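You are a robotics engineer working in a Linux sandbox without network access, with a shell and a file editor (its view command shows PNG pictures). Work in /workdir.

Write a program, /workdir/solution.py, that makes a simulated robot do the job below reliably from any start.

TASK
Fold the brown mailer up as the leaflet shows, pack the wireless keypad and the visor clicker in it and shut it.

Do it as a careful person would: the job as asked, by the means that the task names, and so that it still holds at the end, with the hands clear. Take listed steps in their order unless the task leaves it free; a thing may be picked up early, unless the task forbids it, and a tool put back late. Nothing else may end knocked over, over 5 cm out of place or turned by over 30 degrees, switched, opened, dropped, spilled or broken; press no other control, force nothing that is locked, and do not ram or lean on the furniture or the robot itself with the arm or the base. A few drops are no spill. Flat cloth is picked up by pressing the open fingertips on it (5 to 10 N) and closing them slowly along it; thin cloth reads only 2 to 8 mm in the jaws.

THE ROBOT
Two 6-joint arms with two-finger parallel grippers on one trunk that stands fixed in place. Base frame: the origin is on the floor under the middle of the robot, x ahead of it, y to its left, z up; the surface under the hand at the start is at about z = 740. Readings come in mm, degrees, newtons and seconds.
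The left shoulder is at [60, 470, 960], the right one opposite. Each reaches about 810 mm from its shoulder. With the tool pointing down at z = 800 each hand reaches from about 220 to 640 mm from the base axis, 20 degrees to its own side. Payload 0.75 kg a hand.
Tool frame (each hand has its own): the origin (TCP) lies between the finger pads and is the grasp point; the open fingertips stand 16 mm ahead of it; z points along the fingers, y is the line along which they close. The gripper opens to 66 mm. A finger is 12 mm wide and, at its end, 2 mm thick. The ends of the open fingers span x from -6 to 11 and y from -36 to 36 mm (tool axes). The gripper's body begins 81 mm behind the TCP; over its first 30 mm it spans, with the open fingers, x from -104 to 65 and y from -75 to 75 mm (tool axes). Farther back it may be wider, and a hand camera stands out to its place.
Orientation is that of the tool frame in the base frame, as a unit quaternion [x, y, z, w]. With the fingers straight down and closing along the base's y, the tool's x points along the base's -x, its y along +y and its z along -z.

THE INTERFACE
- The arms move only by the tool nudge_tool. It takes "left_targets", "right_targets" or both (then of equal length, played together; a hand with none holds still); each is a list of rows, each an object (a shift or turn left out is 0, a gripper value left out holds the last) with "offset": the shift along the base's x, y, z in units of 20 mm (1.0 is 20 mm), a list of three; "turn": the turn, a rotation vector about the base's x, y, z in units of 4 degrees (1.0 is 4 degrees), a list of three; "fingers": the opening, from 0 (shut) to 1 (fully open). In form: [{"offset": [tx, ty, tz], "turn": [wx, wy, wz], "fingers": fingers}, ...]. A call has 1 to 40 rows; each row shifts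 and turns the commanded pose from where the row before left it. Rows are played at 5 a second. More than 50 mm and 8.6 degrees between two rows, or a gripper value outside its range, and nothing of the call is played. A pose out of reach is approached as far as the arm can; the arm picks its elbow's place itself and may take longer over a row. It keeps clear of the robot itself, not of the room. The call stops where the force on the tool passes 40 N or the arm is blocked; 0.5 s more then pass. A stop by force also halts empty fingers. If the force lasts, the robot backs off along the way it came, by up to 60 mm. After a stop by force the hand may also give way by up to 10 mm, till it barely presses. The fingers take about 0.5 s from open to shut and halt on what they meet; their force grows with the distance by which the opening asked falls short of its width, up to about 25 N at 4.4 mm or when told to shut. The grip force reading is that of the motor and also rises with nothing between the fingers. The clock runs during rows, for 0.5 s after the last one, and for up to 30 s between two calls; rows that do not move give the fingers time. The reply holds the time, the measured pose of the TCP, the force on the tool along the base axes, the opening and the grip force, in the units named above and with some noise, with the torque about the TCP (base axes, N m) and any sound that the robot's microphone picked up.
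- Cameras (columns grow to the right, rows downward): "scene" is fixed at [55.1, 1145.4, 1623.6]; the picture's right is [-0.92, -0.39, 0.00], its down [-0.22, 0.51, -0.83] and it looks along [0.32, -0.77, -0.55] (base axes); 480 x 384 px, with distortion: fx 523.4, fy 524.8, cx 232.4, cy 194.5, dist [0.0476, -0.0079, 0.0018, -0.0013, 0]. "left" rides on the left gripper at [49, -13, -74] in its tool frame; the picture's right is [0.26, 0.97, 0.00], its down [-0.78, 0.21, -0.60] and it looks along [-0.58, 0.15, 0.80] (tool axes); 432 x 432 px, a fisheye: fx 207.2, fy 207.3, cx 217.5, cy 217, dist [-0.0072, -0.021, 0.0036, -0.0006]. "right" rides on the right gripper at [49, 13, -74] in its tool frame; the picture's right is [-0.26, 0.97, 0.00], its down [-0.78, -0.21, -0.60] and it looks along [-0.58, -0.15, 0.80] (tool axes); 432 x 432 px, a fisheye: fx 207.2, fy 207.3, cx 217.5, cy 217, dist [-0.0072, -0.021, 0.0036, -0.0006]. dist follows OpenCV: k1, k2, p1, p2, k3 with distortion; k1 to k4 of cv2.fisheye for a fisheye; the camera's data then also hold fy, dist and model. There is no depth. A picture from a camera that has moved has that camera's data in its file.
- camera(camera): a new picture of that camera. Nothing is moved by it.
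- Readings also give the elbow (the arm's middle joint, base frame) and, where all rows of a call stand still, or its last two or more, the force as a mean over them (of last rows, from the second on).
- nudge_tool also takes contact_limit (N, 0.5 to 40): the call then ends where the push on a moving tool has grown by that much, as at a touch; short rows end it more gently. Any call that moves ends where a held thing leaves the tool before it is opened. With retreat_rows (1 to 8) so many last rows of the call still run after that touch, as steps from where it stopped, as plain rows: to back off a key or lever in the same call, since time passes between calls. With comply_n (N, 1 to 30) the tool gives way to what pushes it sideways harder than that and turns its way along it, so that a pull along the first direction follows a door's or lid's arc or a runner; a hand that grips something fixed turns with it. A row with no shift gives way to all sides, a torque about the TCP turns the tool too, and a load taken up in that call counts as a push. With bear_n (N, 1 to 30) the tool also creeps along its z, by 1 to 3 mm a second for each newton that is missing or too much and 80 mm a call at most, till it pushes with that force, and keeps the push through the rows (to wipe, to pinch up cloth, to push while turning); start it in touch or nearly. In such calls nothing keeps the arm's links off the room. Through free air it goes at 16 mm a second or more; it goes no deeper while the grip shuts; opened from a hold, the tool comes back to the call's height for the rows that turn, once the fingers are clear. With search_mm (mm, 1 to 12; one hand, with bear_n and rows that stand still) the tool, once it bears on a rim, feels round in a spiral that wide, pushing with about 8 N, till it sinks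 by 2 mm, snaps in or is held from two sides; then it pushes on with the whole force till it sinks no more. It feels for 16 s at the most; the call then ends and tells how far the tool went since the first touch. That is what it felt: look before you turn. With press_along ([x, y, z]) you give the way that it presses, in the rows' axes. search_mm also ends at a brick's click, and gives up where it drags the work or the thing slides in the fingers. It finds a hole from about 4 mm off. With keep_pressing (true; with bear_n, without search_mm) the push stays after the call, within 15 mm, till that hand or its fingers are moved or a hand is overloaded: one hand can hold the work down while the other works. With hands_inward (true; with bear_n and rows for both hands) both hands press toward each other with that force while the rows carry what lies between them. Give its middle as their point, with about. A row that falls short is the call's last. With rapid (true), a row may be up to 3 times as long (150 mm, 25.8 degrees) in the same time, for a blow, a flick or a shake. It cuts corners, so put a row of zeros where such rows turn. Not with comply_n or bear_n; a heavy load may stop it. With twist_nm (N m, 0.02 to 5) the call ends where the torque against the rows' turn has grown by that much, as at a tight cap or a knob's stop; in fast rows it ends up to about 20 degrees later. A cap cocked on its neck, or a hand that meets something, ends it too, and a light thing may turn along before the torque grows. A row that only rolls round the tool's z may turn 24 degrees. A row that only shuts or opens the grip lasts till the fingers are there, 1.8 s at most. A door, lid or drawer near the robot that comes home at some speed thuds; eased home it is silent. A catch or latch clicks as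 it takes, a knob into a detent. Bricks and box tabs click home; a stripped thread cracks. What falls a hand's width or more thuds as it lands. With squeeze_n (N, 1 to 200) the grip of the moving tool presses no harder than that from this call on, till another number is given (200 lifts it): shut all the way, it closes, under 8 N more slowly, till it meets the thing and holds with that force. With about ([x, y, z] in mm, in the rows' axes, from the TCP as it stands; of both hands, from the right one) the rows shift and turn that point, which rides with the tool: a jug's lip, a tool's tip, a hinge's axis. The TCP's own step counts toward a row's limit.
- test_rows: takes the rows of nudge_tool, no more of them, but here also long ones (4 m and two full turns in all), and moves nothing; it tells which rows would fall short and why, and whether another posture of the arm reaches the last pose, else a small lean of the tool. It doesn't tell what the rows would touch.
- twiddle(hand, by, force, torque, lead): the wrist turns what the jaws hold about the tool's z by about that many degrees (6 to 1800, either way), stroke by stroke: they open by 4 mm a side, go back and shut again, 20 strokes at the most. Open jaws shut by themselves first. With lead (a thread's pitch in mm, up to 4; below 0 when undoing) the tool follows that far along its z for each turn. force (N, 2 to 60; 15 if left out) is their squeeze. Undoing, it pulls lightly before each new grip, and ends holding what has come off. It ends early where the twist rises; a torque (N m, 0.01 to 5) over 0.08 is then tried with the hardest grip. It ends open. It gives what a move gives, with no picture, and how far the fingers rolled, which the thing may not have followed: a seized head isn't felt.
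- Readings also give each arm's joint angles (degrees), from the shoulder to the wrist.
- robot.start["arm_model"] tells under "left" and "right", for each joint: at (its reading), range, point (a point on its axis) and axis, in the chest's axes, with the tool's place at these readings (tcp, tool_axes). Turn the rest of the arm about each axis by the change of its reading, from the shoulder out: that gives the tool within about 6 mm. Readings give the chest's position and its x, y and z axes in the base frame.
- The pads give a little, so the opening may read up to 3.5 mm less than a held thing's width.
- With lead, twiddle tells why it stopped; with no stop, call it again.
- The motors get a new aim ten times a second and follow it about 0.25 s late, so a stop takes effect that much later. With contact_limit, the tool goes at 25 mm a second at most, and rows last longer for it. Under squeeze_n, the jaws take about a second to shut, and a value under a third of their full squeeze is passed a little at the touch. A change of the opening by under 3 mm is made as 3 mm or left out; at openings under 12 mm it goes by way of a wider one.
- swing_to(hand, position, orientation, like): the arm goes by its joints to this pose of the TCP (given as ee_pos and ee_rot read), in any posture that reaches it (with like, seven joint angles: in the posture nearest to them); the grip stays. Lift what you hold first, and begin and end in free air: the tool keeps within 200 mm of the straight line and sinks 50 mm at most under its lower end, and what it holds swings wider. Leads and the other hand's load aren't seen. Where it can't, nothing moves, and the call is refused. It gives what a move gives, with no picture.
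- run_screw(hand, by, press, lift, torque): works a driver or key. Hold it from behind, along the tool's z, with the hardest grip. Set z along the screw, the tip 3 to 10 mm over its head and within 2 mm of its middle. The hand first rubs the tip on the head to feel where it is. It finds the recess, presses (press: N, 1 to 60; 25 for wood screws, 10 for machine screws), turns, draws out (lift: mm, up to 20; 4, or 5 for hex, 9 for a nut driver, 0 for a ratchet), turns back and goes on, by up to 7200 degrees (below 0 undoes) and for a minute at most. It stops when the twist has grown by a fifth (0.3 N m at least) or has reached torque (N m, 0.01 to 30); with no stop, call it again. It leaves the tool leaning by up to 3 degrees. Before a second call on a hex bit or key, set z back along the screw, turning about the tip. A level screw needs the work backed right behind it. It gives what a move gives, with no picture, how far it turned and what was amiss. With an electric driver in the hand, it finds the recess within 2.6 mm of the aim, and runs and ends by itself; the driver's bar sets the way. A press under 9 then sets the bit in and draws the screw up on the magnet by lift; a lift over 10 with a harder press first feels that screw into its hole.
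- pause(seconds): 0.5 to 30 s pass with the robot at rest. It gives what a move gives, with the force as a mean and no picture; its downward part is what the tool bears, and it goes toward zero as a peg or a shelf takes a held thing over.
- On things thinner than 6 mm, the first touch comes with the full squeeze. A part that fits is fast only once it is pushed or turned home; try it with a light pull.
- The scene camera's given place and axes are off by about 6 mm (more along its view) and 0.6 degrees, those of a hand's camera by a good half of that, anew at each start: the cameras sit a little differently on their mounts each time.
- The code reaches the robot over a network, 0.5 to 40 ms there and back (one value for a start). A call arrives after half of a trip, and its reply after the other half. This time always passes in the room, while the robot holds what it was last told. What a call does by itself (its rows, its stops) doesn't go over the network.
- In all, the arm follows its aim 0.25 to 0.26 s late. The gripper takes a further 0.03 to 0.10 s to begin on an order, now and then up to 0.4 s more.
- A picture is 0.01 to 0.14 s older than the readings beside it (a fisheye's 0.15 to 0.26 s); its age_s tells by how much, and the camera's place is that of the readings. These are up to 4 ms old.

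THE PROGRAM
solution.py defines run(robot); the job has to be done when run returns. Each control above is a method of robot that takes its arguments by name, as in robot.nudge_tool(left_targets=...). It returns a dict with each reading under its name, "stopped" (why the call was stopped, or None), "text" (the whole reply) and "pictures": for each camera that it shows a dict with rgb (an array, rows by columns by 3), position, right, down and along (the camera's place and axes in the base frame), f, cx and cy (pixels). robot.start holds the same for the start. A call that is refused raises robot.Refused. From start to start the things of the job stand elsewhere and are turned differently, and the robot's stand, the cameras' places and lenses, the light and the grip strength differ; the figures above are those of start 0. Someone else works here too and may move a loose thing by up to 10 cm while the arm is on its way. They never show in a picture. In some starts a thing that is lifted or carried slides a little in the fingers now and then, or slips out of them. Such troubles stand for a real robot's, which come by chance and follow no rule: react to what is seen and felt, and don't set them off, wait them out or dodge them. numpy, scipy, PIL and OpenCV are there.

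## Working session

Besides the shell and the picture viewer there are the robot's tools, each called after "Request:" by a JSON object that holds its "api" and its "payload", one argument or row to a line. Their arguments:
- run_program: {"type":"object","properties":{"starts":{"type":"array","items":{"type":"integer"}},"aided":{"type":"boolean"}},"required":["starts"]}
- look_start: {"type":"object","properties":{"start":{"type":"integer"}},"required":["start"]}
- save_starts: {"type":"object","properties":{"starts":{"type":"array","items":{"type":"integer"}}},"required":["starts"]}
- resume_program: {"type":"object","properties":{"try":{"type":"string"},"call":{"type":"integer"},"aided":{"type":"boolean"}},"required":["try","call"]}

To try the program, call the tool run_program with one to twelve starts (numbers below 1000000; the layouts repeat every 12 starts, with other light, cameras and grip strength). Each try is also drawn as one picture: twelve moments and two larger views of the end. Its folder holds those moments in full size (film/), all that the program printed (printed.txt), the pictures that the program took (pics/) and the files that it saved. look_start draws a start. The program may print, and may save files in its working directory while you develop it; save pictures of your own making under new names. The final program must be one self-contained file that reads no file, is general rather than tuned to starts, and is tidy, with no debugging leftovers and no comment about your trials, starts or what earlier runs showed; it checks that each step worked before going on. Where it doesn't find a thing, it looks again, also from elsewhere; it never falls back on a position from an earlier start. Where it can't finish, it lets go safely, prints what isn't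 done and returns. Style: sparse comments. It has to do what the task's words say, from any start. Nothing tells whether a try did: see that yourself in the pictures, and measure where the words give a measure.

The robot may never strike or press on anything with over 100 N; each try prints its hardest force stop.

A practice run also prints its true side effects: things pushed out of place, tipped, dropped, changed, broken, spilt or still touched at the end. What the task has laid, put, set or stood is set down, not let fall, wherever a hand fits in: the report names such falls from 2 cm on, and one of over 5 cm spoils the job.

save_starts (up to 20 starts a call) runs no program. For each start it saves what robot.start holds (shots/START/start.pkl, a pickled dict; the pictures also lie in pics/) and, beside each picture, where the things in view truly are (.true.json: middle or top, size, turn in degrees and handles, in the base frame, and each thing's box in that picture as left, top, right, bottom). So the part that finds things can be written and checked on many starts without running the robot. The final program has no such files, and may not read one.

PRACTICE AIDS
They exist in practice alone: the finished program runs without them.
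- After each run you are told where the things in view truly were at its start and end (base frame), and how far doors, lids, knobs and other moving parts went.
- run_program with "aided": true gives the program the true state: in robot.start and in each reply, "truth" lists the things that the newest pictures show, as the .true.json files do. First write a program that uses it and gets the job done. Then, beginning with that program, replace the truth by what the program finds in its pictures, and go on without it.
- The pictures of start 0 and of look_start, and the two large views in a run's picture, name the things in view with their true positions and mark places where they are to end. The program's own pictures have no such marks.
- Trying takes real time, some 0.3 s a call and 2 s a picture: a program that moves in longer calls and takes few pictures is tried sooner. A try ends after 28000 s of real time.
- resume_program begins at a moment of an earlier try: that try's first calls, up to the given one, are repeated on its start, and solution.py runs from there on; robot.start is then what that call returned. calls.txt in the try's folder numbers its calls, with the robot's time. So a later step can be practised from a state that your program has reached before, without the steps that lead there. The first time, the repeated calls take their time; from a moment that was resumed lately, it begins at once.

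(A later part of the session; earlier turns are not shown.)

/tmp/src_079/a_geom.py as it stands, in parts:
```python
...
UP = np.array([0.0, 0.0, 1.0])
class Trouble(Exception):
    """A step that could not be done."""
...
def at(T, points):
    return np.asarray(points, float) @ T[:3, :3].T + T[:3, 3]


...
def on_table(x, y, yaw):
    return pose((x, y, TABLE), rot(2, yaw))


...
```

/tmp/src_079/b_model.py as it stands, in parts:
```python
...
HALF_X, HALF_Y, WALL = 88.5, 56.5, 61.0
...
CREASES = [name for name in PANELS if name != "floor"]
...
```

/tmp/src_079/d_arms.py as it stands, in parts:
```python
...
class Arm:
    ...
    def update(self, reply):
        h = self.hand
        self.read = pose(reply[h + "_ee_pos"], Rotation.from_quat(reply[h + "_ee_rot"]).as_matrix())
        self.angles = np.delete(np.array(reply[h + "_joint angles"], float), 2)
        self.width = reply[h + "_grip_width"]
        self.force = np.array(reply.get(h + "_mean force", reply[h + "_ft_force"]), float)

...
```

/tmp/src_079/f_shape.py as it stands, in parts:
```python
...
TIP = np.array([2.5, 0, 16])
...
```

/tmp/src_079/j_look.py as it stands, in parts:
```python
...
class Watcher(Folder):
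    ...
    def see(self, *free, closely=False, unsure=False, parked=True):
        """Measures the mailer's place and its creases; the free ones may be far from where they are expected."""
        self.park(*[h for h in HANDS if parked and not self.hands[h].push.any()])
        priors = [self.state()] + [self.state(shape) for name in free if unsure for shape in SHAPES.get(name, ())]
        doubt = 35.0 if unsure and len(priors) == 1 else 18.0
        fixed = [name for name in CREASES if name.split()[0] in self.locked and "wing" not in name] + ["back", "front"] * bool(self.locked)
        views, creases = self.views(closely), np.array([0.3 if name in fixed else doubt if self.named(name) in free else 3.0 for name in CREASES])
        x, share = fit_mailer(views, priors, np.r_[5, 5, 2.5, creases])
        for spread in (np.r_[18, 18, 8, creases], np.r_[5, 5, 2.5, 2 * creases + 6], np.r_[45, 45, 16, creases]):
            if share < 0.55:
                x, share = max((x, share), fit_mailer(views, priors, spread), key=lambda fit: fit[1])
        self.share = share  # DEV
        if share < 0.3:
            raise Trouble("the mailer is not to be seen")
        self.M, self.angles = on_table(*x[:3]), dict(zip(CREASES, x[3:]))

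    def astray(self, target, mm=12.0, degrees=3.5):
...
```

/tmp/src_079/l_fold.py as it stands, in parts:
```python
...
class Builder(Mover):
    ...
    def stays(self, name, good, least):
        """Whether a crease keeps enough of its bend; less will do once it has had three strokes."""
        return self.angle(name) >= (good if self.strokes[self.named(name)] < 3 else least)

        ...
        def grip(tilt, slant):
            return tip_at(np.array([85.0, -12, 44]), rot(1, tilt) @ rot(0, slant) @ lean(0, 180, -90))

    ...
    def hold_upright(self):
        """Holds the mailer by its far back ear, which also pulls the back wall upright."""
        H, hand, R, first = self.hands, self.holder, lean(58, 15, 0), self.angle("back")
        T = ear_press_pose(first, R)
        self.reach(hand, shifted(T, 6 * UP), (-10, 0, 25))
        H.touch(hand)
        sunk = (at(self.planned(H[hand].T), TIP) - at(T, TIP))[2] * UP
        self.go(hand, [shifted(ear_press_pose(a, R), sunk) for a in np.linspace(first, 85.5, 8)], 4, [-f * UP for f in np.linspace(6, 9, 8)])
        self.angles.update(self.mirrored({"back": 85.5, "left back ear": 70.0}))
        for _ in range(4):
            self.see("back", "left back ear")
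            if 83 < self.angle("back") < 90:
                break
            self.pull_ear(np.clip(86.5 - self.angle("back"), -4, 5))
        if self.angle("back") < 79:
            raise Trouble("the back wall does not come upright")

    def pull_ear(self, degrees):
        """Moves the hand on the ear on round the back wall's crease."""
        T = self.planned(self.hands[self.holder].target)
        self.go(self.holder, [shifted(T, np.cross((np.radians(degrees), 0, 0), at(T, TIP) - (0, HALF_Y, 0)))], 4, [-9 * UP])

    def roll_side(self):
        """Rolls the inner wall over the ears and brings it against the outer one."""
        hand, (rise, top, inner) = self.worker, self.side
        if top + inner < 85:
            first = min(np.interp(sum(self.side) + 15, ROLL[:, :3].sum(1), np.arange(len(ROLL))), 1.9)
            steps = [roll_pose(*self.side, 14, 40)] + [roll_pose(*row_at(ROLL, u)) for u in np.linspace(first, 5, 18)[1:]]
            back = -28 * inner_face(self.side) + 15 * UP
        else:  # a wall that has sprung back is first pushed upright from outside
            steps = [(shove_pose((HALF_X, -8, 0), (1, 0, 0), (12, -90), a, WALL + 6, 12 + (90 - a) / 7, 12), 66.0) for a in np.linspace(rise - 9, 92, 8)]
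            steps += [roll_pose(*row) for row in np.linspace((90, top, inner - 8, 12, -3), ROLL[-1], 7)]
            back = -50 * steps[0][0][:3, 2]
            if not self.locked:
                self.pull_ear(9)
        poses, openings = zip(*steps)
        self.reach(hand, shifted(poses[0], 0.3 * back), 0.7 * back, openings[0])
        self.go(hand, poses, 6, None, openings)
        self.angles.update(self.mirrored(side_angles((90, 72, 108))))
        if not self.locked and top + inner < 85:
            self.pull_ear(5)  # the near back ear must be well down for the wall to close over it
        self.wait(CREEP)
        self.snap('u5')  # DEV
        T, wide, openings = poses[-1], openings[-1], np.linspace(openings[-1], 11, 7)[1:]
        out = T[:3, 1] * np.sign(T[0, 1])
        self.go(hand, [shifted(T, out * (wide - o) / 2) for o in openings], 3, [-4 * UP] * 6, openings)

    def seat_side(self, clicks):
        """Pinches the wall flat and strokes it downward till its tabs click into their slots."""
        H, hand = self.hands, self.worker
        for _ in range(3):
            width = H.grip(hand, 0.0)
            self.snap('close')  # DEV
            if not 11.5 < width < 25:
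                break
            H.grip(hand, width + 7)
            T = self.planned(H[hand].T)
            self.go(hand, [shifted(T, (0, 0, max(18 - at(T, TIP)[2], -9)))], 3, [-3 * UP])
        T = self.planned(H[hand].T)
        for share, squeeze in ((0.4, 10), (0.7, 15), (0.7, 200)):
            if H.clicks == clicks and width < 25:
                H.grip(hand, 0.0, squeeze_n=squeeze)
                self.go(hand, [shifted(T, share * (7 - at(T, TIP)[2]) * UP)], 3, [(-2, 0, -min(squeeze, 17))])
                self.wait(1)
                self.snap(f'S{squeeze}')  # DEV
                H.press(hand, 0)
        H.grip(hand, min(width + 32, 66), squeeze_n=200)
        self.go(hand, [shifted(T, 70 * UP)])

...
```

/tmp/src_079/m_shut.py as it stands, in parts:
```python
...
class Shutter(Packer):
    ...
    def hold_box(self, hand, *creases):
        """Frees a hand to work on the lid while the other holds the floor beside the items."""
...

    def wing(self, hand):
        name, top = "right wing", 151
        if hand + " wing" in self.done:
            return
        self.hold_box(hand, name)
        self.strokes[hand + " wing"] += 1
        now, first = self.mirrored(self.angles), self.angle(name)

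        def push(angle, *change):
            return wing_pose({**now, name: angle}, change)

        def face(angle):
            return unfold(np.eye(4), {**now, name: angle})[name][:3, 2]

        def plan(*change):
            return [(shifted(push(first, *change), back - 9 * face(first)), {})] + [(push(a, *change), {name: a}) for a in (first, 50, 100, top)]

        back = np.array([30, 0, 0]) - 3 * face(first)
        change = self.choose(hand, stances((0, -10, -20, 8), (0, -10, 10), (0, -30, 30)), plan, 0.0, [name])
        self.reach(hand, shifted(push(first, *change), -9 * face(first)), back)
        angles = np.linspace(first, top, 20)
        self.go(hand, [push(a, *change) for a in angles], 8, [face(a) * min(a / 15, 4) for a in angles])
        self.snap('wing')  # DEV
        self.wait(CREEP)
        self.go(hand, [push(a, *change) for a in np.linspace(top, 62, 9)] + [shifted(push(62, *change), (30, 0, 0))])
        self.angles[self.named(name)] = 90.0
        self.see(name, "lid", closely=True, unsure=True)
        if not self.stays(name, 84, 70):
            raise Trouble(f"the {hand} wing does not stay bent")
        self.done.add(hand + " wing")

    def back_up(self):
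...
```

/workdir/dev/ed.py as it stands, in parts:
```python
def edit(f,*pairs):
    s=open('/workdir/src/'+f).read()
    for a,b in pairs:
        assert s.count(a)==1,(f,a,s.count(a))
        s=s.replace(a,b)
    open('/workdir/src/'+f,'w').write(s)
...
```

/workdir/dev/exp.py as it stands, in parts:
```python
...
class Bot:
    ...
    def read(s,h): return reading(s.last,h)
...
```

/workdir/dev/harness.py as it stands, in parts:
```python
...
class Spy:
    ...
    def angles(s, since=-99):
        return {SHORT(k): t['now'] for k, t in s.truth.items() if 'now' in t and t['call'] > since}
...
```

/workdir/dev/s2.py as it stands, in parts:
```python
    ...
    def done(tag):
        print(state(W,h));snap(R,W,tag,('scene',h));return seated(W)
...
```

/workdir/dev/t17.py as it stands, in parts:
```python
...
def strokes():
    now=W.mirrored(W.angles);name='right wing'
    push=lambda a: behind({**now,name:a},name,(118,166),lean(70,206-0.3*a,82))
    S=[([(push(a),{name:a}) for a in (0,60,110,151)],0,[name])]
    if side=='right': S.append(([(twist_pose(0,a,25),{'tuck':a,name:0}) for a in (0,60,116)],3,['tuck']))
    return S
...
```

```bash
cd /workdir; cat src/f_shape.py; cat src/b_model.py
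```

```text
# ------------------------------------------------------- the hand's shape

class Solid:
    """A convex body, from slices (z, x from, x to, y from, y to)."""

    def __init__(self, *slices, step=15.0):
        rings = np.array([[(a, c, z), (b, c, z), (b, d, z), (a, d, z)] for z, a, b, c, d in slices], float)
        self.slices, corners = slices, rings.reshape(-1, 3)
        self.low, self.high = corners.min(0), corners.max(0)
        self.planes = np.unique(ConvexHull(corners).equations.round(3), axis=0)
        edges = [*zip(corners, np.roll(rings, 1, 1).reshape(-1, 3)), *zip(corners[:-4], corners[4:])]
        self.points = np.unique(np.vstack([np.linspace(a, b, int(norm(b - a) / step) + 2) for a, b in edges]), axis=0)

    def gap(self, T, points):
        """The least distance to the points, up to FAR."""
        P = (points - T[:3, 3]) @ T[:3, :3]
        P = P[((P > self.low - FAR) & (P < self.high + FAR)).all(1)]
        return (P @ self.planes[:, :3].T + self.planes[:, 3]).max(1, initial=-np.inf).min(initial=FAR)


FAR = 30.0
FINGER = Solid((16, -3, 8, 0, 2), (0, -6.5, 11.5, 0, 8.5), (-25, -15.5, 21, 0, 18), (-52, -26, 31.5, 1, 26),
               (-73, -17, 25, 3, 25), step=8.0)
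BODY = [Solid((-72, -14, 25, -76, 76), (-101, -14, 25, -76, 76)),
        Solid((-72, 25, 62, -24, 24), (-83, 25, 67, -24, 24), (-93, 25, 60, -24, 24)),
        Solid((-80, -37, 20, -20, 20), (-135, -37, 20, -22, 22), (-230, -30, 30, -32, 32)),
        Solid((-98, -112, -106, -23, 23), (-120, -123, -37, -23, 23), (-143, -78, -37, -23, 23))]
FOREARM = Solid((0, -32, 32, -35, 35), (330, -32, 32, -35, 35), step=25.0)
TIP = np.array([2.5, 0, 16])


def hand_parts(T, opening):
    """The hand's solids with their poses; the two fingers come first."""
    return [(FINGER, T @ pose((0, s * opening / 2, 0), np.diag([1.0, s, 1]))) for s in (1, -1)] + [(b, T) for b in BODY]


def arm_parts(arm, q, opening=None):
    T, joints, axes = chain(arm.hand, q + arm.error[:6])
    forearm = pose(joints[4] + arm.error[6:9], aim(joints[2] - joints[4], axes[4]))
    T = shifted(T, arm.error[6:9])
    return (hand_parts(T, arm.opening if opening is None else opening) + [(FOREARM, forearm)]
            + [(solid, T @ grip) for solid, grip in arm.load])


def surface(solids):
    return np.vstack([at(T, solid.points) for solid, T in solids])


def gap_to(solids, points):
    return min(solid.gap(T, points) for solid, T in solids)


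def gap_between(A, B):
    return min(gap_to(A, surface(B)), gap_to(B, surface(A)))


def card_samples(step=8.0):
    rows = {}
    for k, (name, (_, _, _, outline)) in enumerate(PANELS.items()):
        low, high = outline.min(0), outline.max(0)
        grid = np.stack(np.meshgrid(*[np.arange(a + 3, b, step) for a, b in zip(low, high)]), -1).reshape(-1, 2)
        xy = np.vstack([grid[depth_in(outline, grid) > 2], outline, RIM_POINT[RIM_PANEL == k, :2]])
        rows[name] = np.c_[xy, np.full(len(xy), CARD / 2)]
    return rows


CARD_POINTS = card_samples()


def card_points(frames, without=()):
    return np.vstack([at(frames[name], P) for name, P in CARD_POINTS.items() if name not in without])


def lean(tilt, toward, roll=0):
    """The tool, tilted to point toward a heading. Unrolled, its camera is below and its fingers close across."""
    return rot(2, toward) @ rot(1, -tilt) @ DOWN @ rot(2, roll)


def stances(*columns):
    """All combinations of the values, those that stay nearest to each column's first one coming first."""
    return [values for _, values in sorted((sum(i for i, _ in row), tuple(v for _, v in row))
                                           for row in product(*map(enumerate, columns)))]


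def tip_at(point, R, tip=TIP):
    return pose(point - R @ tip, R)


def tip_against(point, way, R, opening=0.0, finger=0):
    """The pose in which a fingertip, or both, pushing along a way just meets the face through a point."""
    ys = [s * (opening / 2 + t) for s in ([finger] if finger else [1, -1]) for t in (0, 2)]
    corners = np.array([(x, y, 16) for x in (-3, 8) for y in ys]) @ R.T
    middle = corners.mean(0)
    return pose(point - middle - way * ((corners - middle) @ way).max(), R)


# -------------------------------------------------------------- the mailer
# Its frame lies on the table under the middle of the floor panel: x to the right, y toward the lid.

CARD = 3.0
HALF_X, HALF_Y, WALL = 88.5, 56.5, 61.0


def both_halves(half):
    return half + [(-x, y) for x, y in reversed(half)]


def blank():
    """Panel name: parent, a point of its crease, the way it lies from there, its outline."""
    panels = {
        "floor": (None, (0, 0), (0, 1), both_halves([(88.5, -56.5), (88.5, 56.5)])),
        "front": ("floor", (0, -56.5), (0, -1), both_halves([(85, -117.3), (85, -56.5)])),
        "back": ("floor", (0, 56.5), (0, 1), both_halves([(85, 56.5), (85, 117.5)])),
        "lid": ("back", (0, 117.5), (0, 1), both_halves([(77, 117.5), (77, 227)])),
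        "tuck": ("lid", (0, 227), (0, 1), both_halves([(72, 227), (72, 264), (69.5, 273), (63, 279.5), (54, 282)])),
    }
    ear = [(85, 59), (133, 59), (137, 63), (137, 99.5), (113, 114.5), (85, 114.5)]
    wing = [(77, 120), (90, 123), (102, 130), (112, 139.5), (121, 151.5), (128, 166), (128, 202.5), (77, 221.5)]
    for hand, s in SIDE.items():
        for name, parent, x, outline in (
                ("front ear", "front", 85, [(x, -y) for x, y in reversed(ear)]),
                ("back ear", "back", 85, ear),
                ("outer", "floor", 88.5, [(88.5, -57.7), (149.3, -57.7), (149.3, 57.7), (88.5, 57.7)]),
                ("top", hand + " outer", 149.3, [(149.3, -53.7), (156.3, -53.7), (156.3, 53.7), (149.3, 53.7)]),
                ("inner", hand + " top", 156.3, [(156.3, -53.7), (215, -51.7), (215, 51.7), (156.3, 53.7)]),
                ("wing", "lid", 77, wing)):
            panels[hand + " " + name] = (parent, (s * x, 0), (s, 0), [(s * a, b) for a, b in outline[::s]])
    return {name: (parent, np.array([*crease, CARD / 2]), np.array([*way, 0.0]), np.array(outline, float))
            for name, (parent, crease, way, outline) in panels.items()}


PANELS = blank()
CREASES = [name for name in PANELS if name != "floor"]


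def unfold(M, angles):
    """For each panel, the transform from the flat blank to where it is now."""
    frames = {"floor": M}
    for name in CREASES:
        parent, crease, way, _ = PANELS[name]
        R = turn(np.cross(way, UP) * angles.get(name, 0.0))
        frames[name] = frames[parent] @ pose(crease - R @ crease, R)
    return frames


LABEL = np.array([(-62, 131.5), (-62, 211.5), (62, 211.5), (62, 131.5)])  # white, on the lid's outer face; a hole in the brown


def rim_samples(step=5.0):
    """Points along each panel's outline and the label's: the panel, the point, the outward normal, and if it is the label's."""
    rows = []
    for k, outline in [*enumerate(panel[3] for panel in PANELS.values()), (list(PANELS).index("lid"), LABEL)]:
        for a, b in zip(outline, np.roll(outline, -1, 0)):
            n, out = int(norm(b - a) / step), unit((b[1] - a[1], a[0] - b[0]))
            rows += [(k, *(a + (b - a) * (i + 0.5) / n), CARD / 2, *out, 0, outline is LABEL) for i in range(n)]
    rows = np.array(rows)
    return rows[:, 0].astype(int), rows[:, 1:4], rows[:, 4:7], rows[:, 7] > 0


RIM_PANEL, RIM_POINT, RIM_OUT, ON_LABEL = rim_samples()


def depth_in(outline, xy):
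    """How far points lie inside a convex outline."""
    edge = np.roll(outline, -1, 0) - outline
    out = unit(edge[:, ::-1] * (1, -1))
    return ((outline * out).sum(1) - xy @ out.T).min(-1)


def cast(frames, eye, rays, grow=0.0):
    """For each ray, the distance to the first panel that it meets, and that panel's number."""
    best, which = np.full(len(rays), np.inf), np.full(len(rays), -1)
    for k, name in enumerate(PANELS):
        F = frames[name]
        o, d = (eye - F[:3, 3]) @ F[:3, :3], rays @ F[:3, :3]
        t = (CARD / 2 - o[2]) / np.where(np.abs(d[:, 2]) < 1e-6, 1e-6, d[:, 2])
        hit = (t > 0) & (t < best) & (depth_in(PANELS[name][3], o[:2] + t[:, None] * d[:, :2]) > -grow)
        best[hit], which[hit] = t[hit], k
    return best, which
```

```bash
cd /workdir; cat > /tmp/e1.py <<'E'
exec(open('dev/ed.py').read())
edit('j_look.py',
('''        for spread in (np.r_[18, 18, 8, creases], np.r_[5, 5, 2.5, 2 * creases + 6], np.r_[45, 45, 16, creases]):
''','''        for spread in (np.r_[18, 18, 8, creases], np.r_[5, 5, 2.5, creases + (creases + 6) * (creases > 1)], np.r_[45, 45, 16, creases]):
'''),
('''        self.M, self.angles = on_table(*x[:3]), dict(zip(CREASES, x[3:]))
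''','''        most = {"left wing": 92, "right wing": 92, "tuck": 72 if x[3 + CREASES.index("lid")] < 14 else 180}
        self.M = on_table(*x[:3])
        self.angles.update({name: min(angle, most.get(name, 180)) for name, angle in zip(CREASES, x[3:]) if name not in fixed})
'''))
edit('m_shut.py',
('''    def wing(self, hand):
        name, top = "right wing", 151
        if hand + " wing" in self.done:
            return
        self.hold_box(hand, name)
        self.strokes[hand + " wing"] += 1
''','''    def wing(self, hand):
        for _ in range(3):
            if hand + " wing" not in self.done:
                self.bend_wing(hand)
        if hand + " wing" not in self.done:
            raise Trouble(f"the {hand} wing does not stay bent")

    def bend_wing(self, hand):
        name, top = "right wing", 151
        self.hold_box(hand, name)
        self.strokes[hand + " wing"] += 1
'''),
('''        if not self.stays(name, 84, 70):
            raise Trouble(f"the {hand} wing does not stay bent")
        self.done.add(hand + " wing")
''','''        if self.stays(name, 84, 70):
            self.done.add(hand + " wing")
'''))
edit('l_fold.py',
('''for a in np.linspace(first, 85.5, 8)], 4, [-f * UP for f in np.linspace(6, 9, 8)])
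''','''for a in np.linspace(first, 82.5, 8)], 4, [-f * UP for f in np.linspace(6, 12, 8)])
'''),
('''at(T, TIP) - (0, HALF_Y, 0)))], 4, [-9 * UP])''','''at(T, TIP) - (0, HALF_Y, 0)))], 4, [-12 * UP])'''),
('''            self.pull_ear(5)  # the near''','''            self.pull_ear(7.5)  # the near'''),
('''        for share, squeeze in ((0.4, 10), (0.7, 15), (0.7, 200)):
            if H.clicks == clicks and width < 25:
''','''        for share, squeeze in ((0.4, 10), (0.7, 15), (0.7, 200)):
            if H.clicks == clicks and width < 25:
                if squeeze == 15 and not self.locked:
                    H.grip(hand, width + 7)
                    self.pull_ear(4)
'''))
E
python3 /tmp/e1.py; git status 2>/dev/null | head -1; sed -n '/def seat_side/,/def pinch_side/p' src/l_fold.py; sed -n '/MARK 9/,/MARK 10/p' runs/079_start109/log.txt | cut -c1-200;  sed -n '/MARK 0/,/MARK 1 /p' runs/079_start111/log.txt | cut -c1-220; cat src/m_pack.py
```

```text
    def seat_side(self, clicks):
        """Pinches the wall flat and strokes it downward till its tabs click into their slots."""
        H, hand = self.hands, self.worker
        for _ in range(3):
            width = H.grip(hand, 0.0)
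            self.snap('close')  # DEV
            if not 11.5 < width < 25:
                break
            H.grip(hand, width + 7)
            T = self.planned(H[hand].T)
            self.go(hand, [shifted(T, (0, 0, max(18 - at(T, TIP)[2], -9)))], 3, [-3 * UP])
        T = self.planned(H[hand].T)
        for share, squeeze in ((0.4, 10), (0.7, 15), (0.7, 200)):
            if H.clicks == clicks and width < 25:
                if squeeze == 15 and not self.locked:
                    H.grip(hand, width + 7)
                    self.pull_ear(4)
                H.grip(hand, 0.0, squeeze_n=squeeze)
                self.go(hand, [shifted(T, share * (7 - at(T, TIP)[2]) * UP)], 3, [(-2, 0, -min(squeeze, 17))])
                self.wait(1)
                self.snap(f'S{squeeze}')  # DEV
                H.press(hand, 0)
        H.grip(hand, min(width + 32, 66), squeeze_n=200)
        self.go(hand, [shifted(T, 70 * UP)])

    def pinch_side(self):
MARK 9 call 901 t 1430 cpu 75
  choose right (-18, 0, 0) 18.7
draw keypad [40.  0.  0.]
Trying to pack the keypad: the right hand does not feel what it is to press
   ^ at 918 ['pack', 'put_in', 'pick', 'draw_near', 'bear']
[921] failed:  | r tip [ 281.  -139.     9.2] aim [ 281.5 -138.6    8.7] F [ 0.  -0.4  2.7] w 0.0
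[927] recover:  | saw  0.65  
[935] recover:  | saw  0.67  
[939] see_inside:  | saw  0.66  
item keypad [426.2  26.2 -72.4] 0.27
[944] see_inside:  | saw  0.65  
item keypad [360.2 -55.3 -96. ] 0.28
[949] see_inside:  | saw  0.65  
item keypad [424.9  25.6 -72.8] 0.35
[954] see_inside:  | saw  0.64  
item keypad [425.4  26.4 -75.7] 0.32
item keypad [ 298.2 -327.6 -179.4] 0.93
item keypad [ 297.4 -327.8 -179.5] 0.96
[979] put_in:  | saw  0.62  
[991] see_inside:  | saw  0.70  
item keypad [417.5 -43.3  -1.5] 0.8
  packed keypad 3.8916184164743726 26.38131436193828
MARK 10 call 992 t 1565 cpu 91
MARK 0 call 72 t 139 cpu 23
spot [370.   2.] -89.0
blank [344.4 -73. ] -140.7 scene 277 0.91
item clicker [ 671.   118.2 -141.9] 0.83
item keypad [ 363.4 -358.4 -101.1] 0.55
slide [-70. -10.   3.] [112.  85.   3.] (0, 0)
  [104] ODD stopped in row 14 (right hand): the force on the tool passed its limit at 40 N (the readings are from after the stop); the commanded pose is now the measured one
Trying to bring the mailer within reach: a hand is blocked
   ^ at 104 ['make_room', 'slide', 'run', 'send', 'play', 'lose_track']
[107] failed: box=331,-8,-113 | r tip [18.8 73.7  5.6] aim [18.8 73.7  5.6] F [-8.9  1.1  1.8] w 0.1
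spot [370.   2.] -89.0
blank [336.2 -12.9] -114.1 scene 288 0.94
item clicker [671.  118.  218.2] 0.84
item keypad [ 363.5 -358.6 -101.1] 0.55
slide [-70. -10.   3.] [125.   0.   3.] (0, 1)
  slid [array([ 2.4,  4.8, -0.5]), array([ 0.8,  1.4, -0.3])]
blank [373.5   3.3] -92.4 scene 287 0.93
item clicker [ 671.5  118.9 -141.1] 0.85
item keypad [ 363.3 -358.6 -101.4] 0.55
slide [-112.   85.    3.] [125.   0.   3.] (0, 0)
  slid [array([-2.3,  1.3, -6.4]), array([ 1.1, -4.1, -0.4])]
blank [372.2   0.8] -90.3 scene 286 0.93
item clicker [ 671.1  118.1 -143.7] 0.81
item keypad [ 363.8 -358.2 -101.1] 0.56
[206] make_room: box=366,6,-90 Rtop=1 | saw  0.74  
MARK 1 call 206 t 353 cpu 39


# ----------------------------------------------------------------- packing
# The upright lid leaves room for the hand only if it leans to the front and sets an item down toward the back.
# The items end side by side, clear of where the wings and the tuck come down.

# An item's middle, its slant, the height of its lower edge, and how far to the right of its middle it is held.
PACKING = {"clicker": (-30, 10, 18.5, 6, 0), "keypad": (6, 30, 26, 3, 17)}


def packing_pose(name, hand):
    (x, y, slant, lift, _), half = PACKING[name], ITEMS[name][0][0] / 2
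    return pose((x, y - half, CARD + lift), rot(0, slant)) @ pose((0, half, 0), rot(2, 90 * SIDE[hand]))


def nudge_pose(x, y, z):
    """The shut fingers inside the box, turned so that the hand clears both the lid and the front wall."""
    return tip_at(np.array([x, y, z]), lean(np.interp(y, (-20, 50), (6, 35)), 90, 180))


class Packer(Builder):
    """Putting the items into the box."""

    def bring_near(self):
        """Slides the box to where both hands reach round its lid."""
        corners = np.c_[PANELS["floor"][3], np.zeros(4)]
        hand = surface(hand_parts(shifted(wing_pose({"back": 90, "right wing": 0}, (-20, -10, 0)), (30, 12, 0)), 0)) * (-1, 1, 1)

        def cost(xy):
            M = on_table(*xy, -90)
            short = 8 - self.on_top(at(M, corners)).min(), 20 - LEAFLET.gap(self.obstacles["leaflet"][1], at(M, hand))
            return norm((xy[0] - 340, 0.7 * (xy[1] + 5))) + 3 * np.maximum(short, 0).sum()

        self.spot, self.bending = on_table(*min(product(range(325, 400, 5), range(-40, 30, 5)), key=cost), -90), ()
        for _ in range(3):
            if self.astray(self.spot, 10, 3):
                self.move_to(self.spot)

    def put_in(self, name):
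        """Carries an item into the box and lets go of it there. Returns the hand."""
        H, hand = self.hands, nearer_hand(self.whereabouts(name))
        along, out = -SIDE[hand] * PACKING[name][4], rot(0, PACKING[name][2]) @ UP
        self.park(OTHER[hand])
        shape = self.pick(name, hand, stances((0, 180), (0, 12, -12), (0, 8, -8), (along,), (8.0,)))
        T = packing_pose(name, hand) @ grip_pose(name, 0, shape[1], 0, along, 8.0)
        if not self.carry(hand, name, self.M @ shifted(T, 85 * out)):
            raise Trouble(f"the {name} has slipped out of the fingers")
        H.settle(hand, 2.0, 3)
        self.see(parked=False)
        H.move(hand, self.M @ shifted(T, 22 * out), 8)
        H.settle(hand, 1.0, 3)
        H.move(hand, self.M @ T, 4)
        H.grip(hand, ITEMS[name][0][0] + 4.0)
        H[hand].load = []
        H.move(hand, self.M @ shifted(T, 25 * out), 5)
        H.move(hand, self.M @ shifted(T, 85 * out))
        return hand

    def see_inside(self, name, hand):
        """Looks for an item in the box, from more than one place if need be. Returns whether it is there."""
        H = self.hands
        self.contents.pop(name, None)
        H.grip(hand, 66.0)
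        for aside in (None, (0, 0, 15), (25, -10, 25), (-25, -10, 25)):
            if aside:
                self.travel(hand, H.joint_path(hand, [self.M @ shifted(nudge_pose(PACKING[name][0], 0, 95), aside)])[0])
            self.see(parked=False)
            place = find_item(name, [H.look(hand)], self.M[:2, 3], 90, CARD)
            place = None if place is None else inv(self.M) @ shifted(on_table(*place), CARD * UP)
            if place is not None and abs(place[0, 3]) < HALF_X and abs(place[1, 3]) < HALF_Y:
                self.contents[name] = place
                return True
        return False

    def shove(self, hand, x, first, last, back):
        """Sweeps the shut fingers along the floor, toward the front or the back."""
        self.park(OTHER[hand])
        self.employ(hand)
        x *= SIDE[hand]
        self.reach(hand, nudge_pose(x, first, 28), back)
        self.go(hand, [nudge_pose(x, y, 11) for y in np.linspace(first, last, 6)], 4)
        self.go(hand, [nudge_pose(x, last + 7 * np.sign(first - last), 20), nudge_pose(x, -4, 95)])

    def pack(self, name):
        hand = "left" if name == "clicker" else "right"
        self.begin(hand)
        if name in self.obstacles or not self.see_inside(name, hand):
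            if not self.see_inside(name, self.put_in(name)):
                raise Trouble(f"the {name} is not in the box")
        for _ in range(2):
            x, y = self.contents[name][:2, 3]
            print('  packed', name, x, y)  # DEV
            if name == "clicker" and y > -18:
                self.shove(hand, x, min(y + 37, 48), 2.5, rot(0, 32) @ (0, 0, 60))
            elif name == "keypad" and 5 < y < 25:
                self.shove(hand, max(x, 23), y - 37, 2, 60 * UP)
            else:
                break
            if not self.see_inside(name, hand):
                raise Trouble(f"the {name} is not to be seen in the box")
```

```bash
cd /workdir; cat src/k_move.py
```

```text
# ------------------------------------------- moving the blank and the items

SPOT = np.array([388.0, -22.0, -91.0])  # where both arms reach all of the blank's flaps
OUTLINE = RIM_POINT[::3]
SLIDE_POINTS = (125, 0), (70, -10), (112, 85), (100, 178), (40, 175)
BARE_SPOT = {"clicker": -11.0, "keypad": 42.0}  # where, along its top, an item has no keys

# A point of the crease, the flap's way and length, the angle that it is lifted to, the hand's stance and push,
# and by how much the flap is let curl.
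BACK_HOOK = (99, HALF_Y, 0), (0, 1, 0), 58, 40, (0, -90), 14, 0
FRONT_HOOK = (-22, -HALF_Y, 0), (0, -1, 0), 61, 58, (0, -90), 14, 0
SIDE_HOOK = (HALF_X, 0, 0), (1, 0, 0), 126.5, 38, (0, 90), 8, 10


def low_hand_points():
    """Where the hands come close to the table while they fold."""
    poses = [fork_pose(0, 66, x, 44) for x in (150, 110, 72)]
    poses += [hook_pose(crease, way, stance, 0, length + 12) for crease, way, length, _, stance, *_ in (BACK_HOOK, FRONT_HOOK, SIDE_HOOK)]
    P = np.vstack([surface(hand_parts(T, 66)) for T in poses])
    P = P[P[:, 2] < 27] * (1, 1, 0)
    return np.vstack([P, P[np.abs(P[:, 1]) < 50] * (-1, 1, 1)])


def nearer_hand(place):
    return min(HANDS, key=lambda hand: norm(place[:3, 3] - shoulder(hand)))


def grip_pose(name, flip, pitch, cant=0.0, along=0.0, depth=11.0):
    """The tool across an item's width, in the item's frame."""
    R = rot(1, cant) @ rot(2, 90 + flip) @ DOWN @ rot(1, pitch)
    return tip_at(rot(2, flip) @ (0, along, ITEMS[name][0][2] - depth), R)


class Mover(Watcher):
    """Making room to work."""

    held = None  # the item that was last picked up, and the shape of the grip

    def on_top(self, points):
        return depth_in(self.table, points[..., :2])

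    def work_spot(self):
        """The place near the ideal one that is best for the leaflet and the table's edges."""
        leaflet = self.obstacles["leaflet"][1]
        elbowroom = np.array([(x, 135, 110) for x in range(-330, 331, 30)])
        crease, way, length, top, stance, *_ = BACK_HOOK
        farthest = hook_pose(crease, way, stance, top, length + 7)
        ear = surface(hand_parts(ear_pose({"back": 73, "right back ear": 0}, "right back ear", (-16, -10, -45)), 0)) * (-1, 1, 1)

        def cost(shift):
            M = on_table(*(SPOT + shift))
            card, arms, hand = [LEAFLET.gap(leaflet, at(M, P)) for P in (OUTLINE, elbowroom, ear)]
            walls = self.on_top(at(M, [(-84, 0, 0), (84, 0, 0), (0, -40, 0)])).min()
            fork = self.on_top(at(M, [(150, 100, 0), (190, 180, 0)])).min()
            q = self.hands["right"].solve(M @ farthest)
            elbow = 0 if q is None else q[2]
            short = np.maximum([(20 - card) / 4, (10 - arms) / 18, (16 - hand) / 5, (45 - walls) / 15, (30 - fork) / 15, (36 - elbow) / 5], 0)
            return (short ** 2).sum() + (np.divide(shift, (13, 28, 2.5)) ** 2).sum()

        return on_table(*(SPOT + min(product(range(-18, 15, 4), range(-24, 43, 6), (-4, -2, 0, 2)), key=cost)))

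    def slide_path(self, target):
        """Places of the blank on its way to a target, clear of the leaflet and well on the table."""
        leaflet, ts = self.obstacles["leaflet"][1], np.linspace(0, 1, 17)

        def path(bulge):
            return [shifted(between(self.M, target, t), sin(180 * t) * bulge) for t in ts]

        def cost(bulge):
            places = path(bulge)[1:-1]
            gap = min(LEAFLET.gap(leaflet, at(M, OUTLINE)) for M in places)
            support = min(self.on_top(at(M, (0, 30, 0))) for M in places)
            return norm(bulge) + 8 * max(15 - gap, 0) + 3 * max(60 - support, 0)

        return path(min((rot(2, a) @ (r, 0, 0) for r in (0, 20, 40, 70) for a in range(0, 360, 45)), key=cost))

    def slide(self, path):
        """Drags the flat blank with a fingertip of each hand."""
        H, places, offers = self.hands, path[::4], {}
        self.employ("right")
        for h in HANDS:
            room, offers[h] = self.room(h, []), []
            cards = [P[P[:, 2] > TABLE + 9] for P in (card_points(unfold(M, self.angles)) for M in places)]
            for xy, tilt, swivel, roll in stances(SLIDE_POINTS, (20, 33, 45), (0, 35), (0, 30, -30)):
                point = np.array([SIDE[h] * xy[0], xy[1], CARD])
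                R = outward(h, at(places[2], point), tilt, swivel, roll)
                poses = [tip_against(at(M, point), -UP, R) for M in places]
                flat = abs(cast(self.frames(), at(self.M, point + 300 * UP), -UP[None])[0][0] - 300) < 4
                if flat and min(self.on_top(at(M, point)) for M in places) > 15 and all(H[h].solve(T, 5) is not None for T in poses):
                    parts = [arm_parts(H[h], H[h].solve(T), 0) for T in poses]
                    if min(*map(room, parts), *map(gap_to, parts, cards)) > 8 and abs(R[2, 1]) < 0.5:
                        offers[h].append((point, R, parts))
        for pair in stances(*[range(len(offers[h])) for h in HANDS]):
            (a, _, left), (b, _, right) = grips = [offers[h][i] for h, i in zip(HANDS, pair)]
            if norm(a - b) > 160 and all(gap_between(A, B) > 20 for A, B in zip(left, right)):
                break
        else:
            raise Trouble("the hands cannot slide the mailer")
        print('slide', a, b, pair)  # DEV
        for h, (point, R, _) in zip(HANDS, grips):
            self.bear(h, self.planned(tip_against(at(self.M, point), -UP, R)), 15)
        start = {h: H[h].target for h in HANDS}
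        steps = path[1:] if self.astray(path[-1], 50, 15) else path[4::4]
        tips = {h: np.array([at(M @ inv(self.M) @ start[h], TIP) for M in [self.M] + steps]) for h in HANDS}
        H.run({h: H.joint_path(h, [tip_at(tip, start[h][:3, :3]) for tip in tips[h][1:]]) for h in HANDS}, 2,
              {h: 6 * unit(np.diff(tips[h], axis=0)) - 15 * UP for h in HANDS})
        for _ in range(2):
            misses = {h: (tips[h][-1] - at(H[h].T, TIP)) * (1, 1, 0) for h in HANDS}
            pushes = {h: H[h].push * (1, 1, 0) + 0.7 * (H[h].stiffness() @ misses[h]) * (1, 1, 0) for h in HANDS}
            H.run({h: [H[h].goal] for h in HANDS}, 2, {h: [f * min(1, 12 / norm(f)) - 15 * UP] for h, f in pushes.items()})
        print('  slid', [at(H[h].T, TIP) - tips[h][-1] for h in HANDS])  # DEV
        self.M = path[-1]
        for h in HANDS:
            self.let_go(h)
        self.park(*HANDS)

    def make_room(self):
        """Brings the blank to where it can be folded, setting aside what lies in the way."""
        target = self.work_spot()
        print('spot', target[:2, 3], round(heading(target[:, 0]), 1))  # DEV
        for tries in range(8):
            self.see_blank()
            there = not self.astray(target, *np.multiply((7, 2), max(1, tries / 2.5)))
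            path = [self.M] if there else self.slide_path(target)
            if not self.clear(path):
                if there:
                    self.spot = target
                    return self.see()
                self.slide(path)
        raise Trouble("the mailer cannot be brought within reach")

    def clear(self, path):
        """Sets aside the items that the blank or the hands would meet. Returns whether there were any."""
        busy = np.vstack([card_points(unfold(M, {}))[::2] for M in path] + [at(path[-1], low_hand_points())])
        busy[:, 2], views, moved = TABLE + 5, [self.hands.look(h) for h in HANDS], False
        for name in ITEMS:
            place = find_item(name, views, self.whereabouts(name)[:2, 3])
            if place is not None:
                self.note(name, place)
            if BLOCKS[name].gap(self.whereabouts(name), busy) < 9:
                self.set_aside(name, busy)
                moved = True
        return moved

    def grips(self, name, place, hand, shapes):
        """The ways in which a hand can take an item that lies at a place."""
        arm, room, card = self.hands[hand], self.room(hand), card_points(self.frames())
        for shape in shapes:
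            T = place @ grip_pose(name, *shape)
            q, above = arm.solve(T, 5), arm.solve(shifted(T, 65 * UP), 4)
            if q is not None and above is not None and q[2] > 20:
                parts = arm_parts(arm, q, 66)
                if min(room(parts), gap_to(parts[2:], card), gap_to(parts[:2], card)) > 3:
                    yield shape

    def pick(self, name, hand, shapes):
        """Lifts an item off the table. Returns the shape of the grip."""
        H, width = self.hands, ITEMS[name][0][0]
        for _ in range(8):
            place = self.whereabouts(name)
            del self.obstacles[name]
            shape = next(self.grips(name, place, hand, shapes), None)
            self.obstacles[name] = BLOCKS[name], place
            if shape is None:
                self.draw_near(name, hand)
                continue
            H.grip(hand, 66.0)
            self.travel(hand, H[hand].solve(shifted(place @ grip_pose(name, *shape), 65 * UP)))
            H.settle(hand, 3.0, 2)
            self.note(name, find_item(name, [H.look(hand)], place[:2, 3]))
            now = self.obstacles.get(name, (None, None))[1]
            if now is None or norm((now - place)[:2, 3]) > 12 or abs(heading((inv(place) @ now)[:, 0])) > 8:
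                continue
            T = now @ grip_pose(name, *shape)
            H.move(hand, shifted(T, 22 * UP))
            H.settle(hand, 1.5, 3)
            H.move(hand, T, 6)
            H.settle(hand, 1.5, 2)
            H.grip(hand, 0.0)
            H.move(hand, shifted(T, 12 * UP), 6)
            if abs(H[hand].width + 1.5 - width) < 4.5:
                H[hand].load = [(self.obstacles.pop(name)[0], inv(grip_pose(name, shape[0], shape[1], 0, *shape[3:])))]
                self.held = name, shape
                return shape
            H.move(hand, T, 6)
            H.grip(hand, 66.0)
            H.move(hand, shifted(T, 50 * UP))
        raise Trouble(f"the {name} cannot be picked up")

    def carry(self, hand, name, T):
        """Takes a held item to a pose of the tool. Returns whether it is still held."""
        H = self.hands
        H.move(hand, shifted(H[hand].target, 25 * UP), 8)
        self.travel(hand, H.joint_path(hand, [T])[0])
        if H.grip(hand, 0.0) < ITEMS[name][0][0] - 8:
            H[hand].load = []
        return bool(H[hand].load)

    def set_aside(self, name, busy):
        hand = nearer_hand(self.whereabouts(name))
        self.pick(name, hand, stances((0, 180), (0, 12, -12, 24, -24), (0, 8, -8)))
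        self.put_down(hand, busy)
        self.park(hand)

    def put_down(self, hand, busy=np.zeros((0, 3))):
        """Sets the item in a hand on a free part of the table."""
        H, (name, shape) = self.hands, self.held
        block, others, start = BLOCKS[name], surface(list(self.obstacles.values())), H[hand].target[:2, 3]
        busy, spots = np.vstack([busy, card_points(self.frames())]), []
        busy[:, 2] = TABLE + 5
        for x, y, yaw in product(range(230, 680, 12), range(-500, 600, 12), range(0, 180, 30)):
            place = on_table(x, y, yaw)
            far = norm(place[:2, 3] - shoulder(hand)[:2])
            if far < 600 and self.on_top(place[:3, 3]) > 30:
                gap = min(block.gap(place, busy[norm(busy - place[:3, 3], axis=1) < 95]), block.gap(place, others) - 10)
                if gap > 11:
                    overhang = max(-self.on_top(at(place, block.points)).min(), -20)
                    spots.append((norm(place[:2, 3] - start) - 9 * gap + 5 * overhang + 4 * max(far - 550, 0), (x, y, yaw)))
        shapes = [(flip, shape[1], 0, *shape[3:]) for flip in (0, 180)]
        spot, shape = next(((spot, shape) for _, spot in sorted(spots) for shape in self.bare_grips(name, on_table(*spot), hand, shapes)),
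                           (None, shape))
        T = H[hand].target if spot is None else on_table(*spot) @ grip_pose(name, *shape)
        print('aside', name, spot, shape)  # DEV
        if spot is None or self.carry(hand, name, shifted(T, 30 * UP)):
            H.move(hand, shifted(T, 5 * UP), 6)
            H.touch(hand)
            self.release(hand, 66.0)
            H.move(hand, shifted(T, 50 * UP))
            self.note(name, spot)

    def bare_grips(self, name, place, hand, shapes):
        load, self.hands[hand].load = self.hands[hand].load, []
        found = list(self.grips(name, place, hand, shapes))
        self.hands[hand].load = load
        return found

    def release(self, hand, opening):
        self.hands.press(hand, 0)
        self.hands.grip(hand, opening)
        self.hands[hand].load = []

    def draw_near(self, name, hand):
        """Drags an item by its top to where a hand can take it."""
        H, place, block = self.hands, self.whereabouts(name), BLOCKS[name]
        point, start = at(place, (0, BARE_SPOT[name], block.high[2])), place[:3, 3]
        del self.obstacles[name]
        things = np.vstack([surface(list(self.obstacles.values())), card_points(self.frames())])
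        now = block.gap(place, things)
        shapes = stances((0, 180), (0, 12, -12))
        for r, way in product(range(40, 260, 20), range(0, 360, 15)):
            step = rot(2, way) @ (r, 0, 0)
            if (self.on_top(start + step) > 45 and all(block.gap(shifted(place, t * step), things) > min(now, 12) - 1 for t in (0.3, 0.6, 1))
                    and all(any(self.grips(name, shifted(place, t * step) @ pose(R=rot(2, a)), hand, shapes)) for t, a in ((0.8, 0), (1, 15), (1, -15)))):
                break
        else:
            raise Trouble(f"the {name} is out of reach")

        def plan(*stance):
            return [(self.planned(tip_against(point + t * step, -UP, outward(hand, point, *stance))), {}) for t in (0, 0.5, 1)]

        first, _, last = plan(*self.choose(hand, stances((30, 42, 54, 10, 62, -18), (0, 25, -25), (0, 25, -25)), plan, enough=12))
        print('draw', name, step)  # DEV
        self.bear(hand, first[0], 5)
        H.move(hand, shifted(H[hand].target, step), 8)
        self.let_go(hand)
        self.obstacles[name] = block, shifted(place, step)
```

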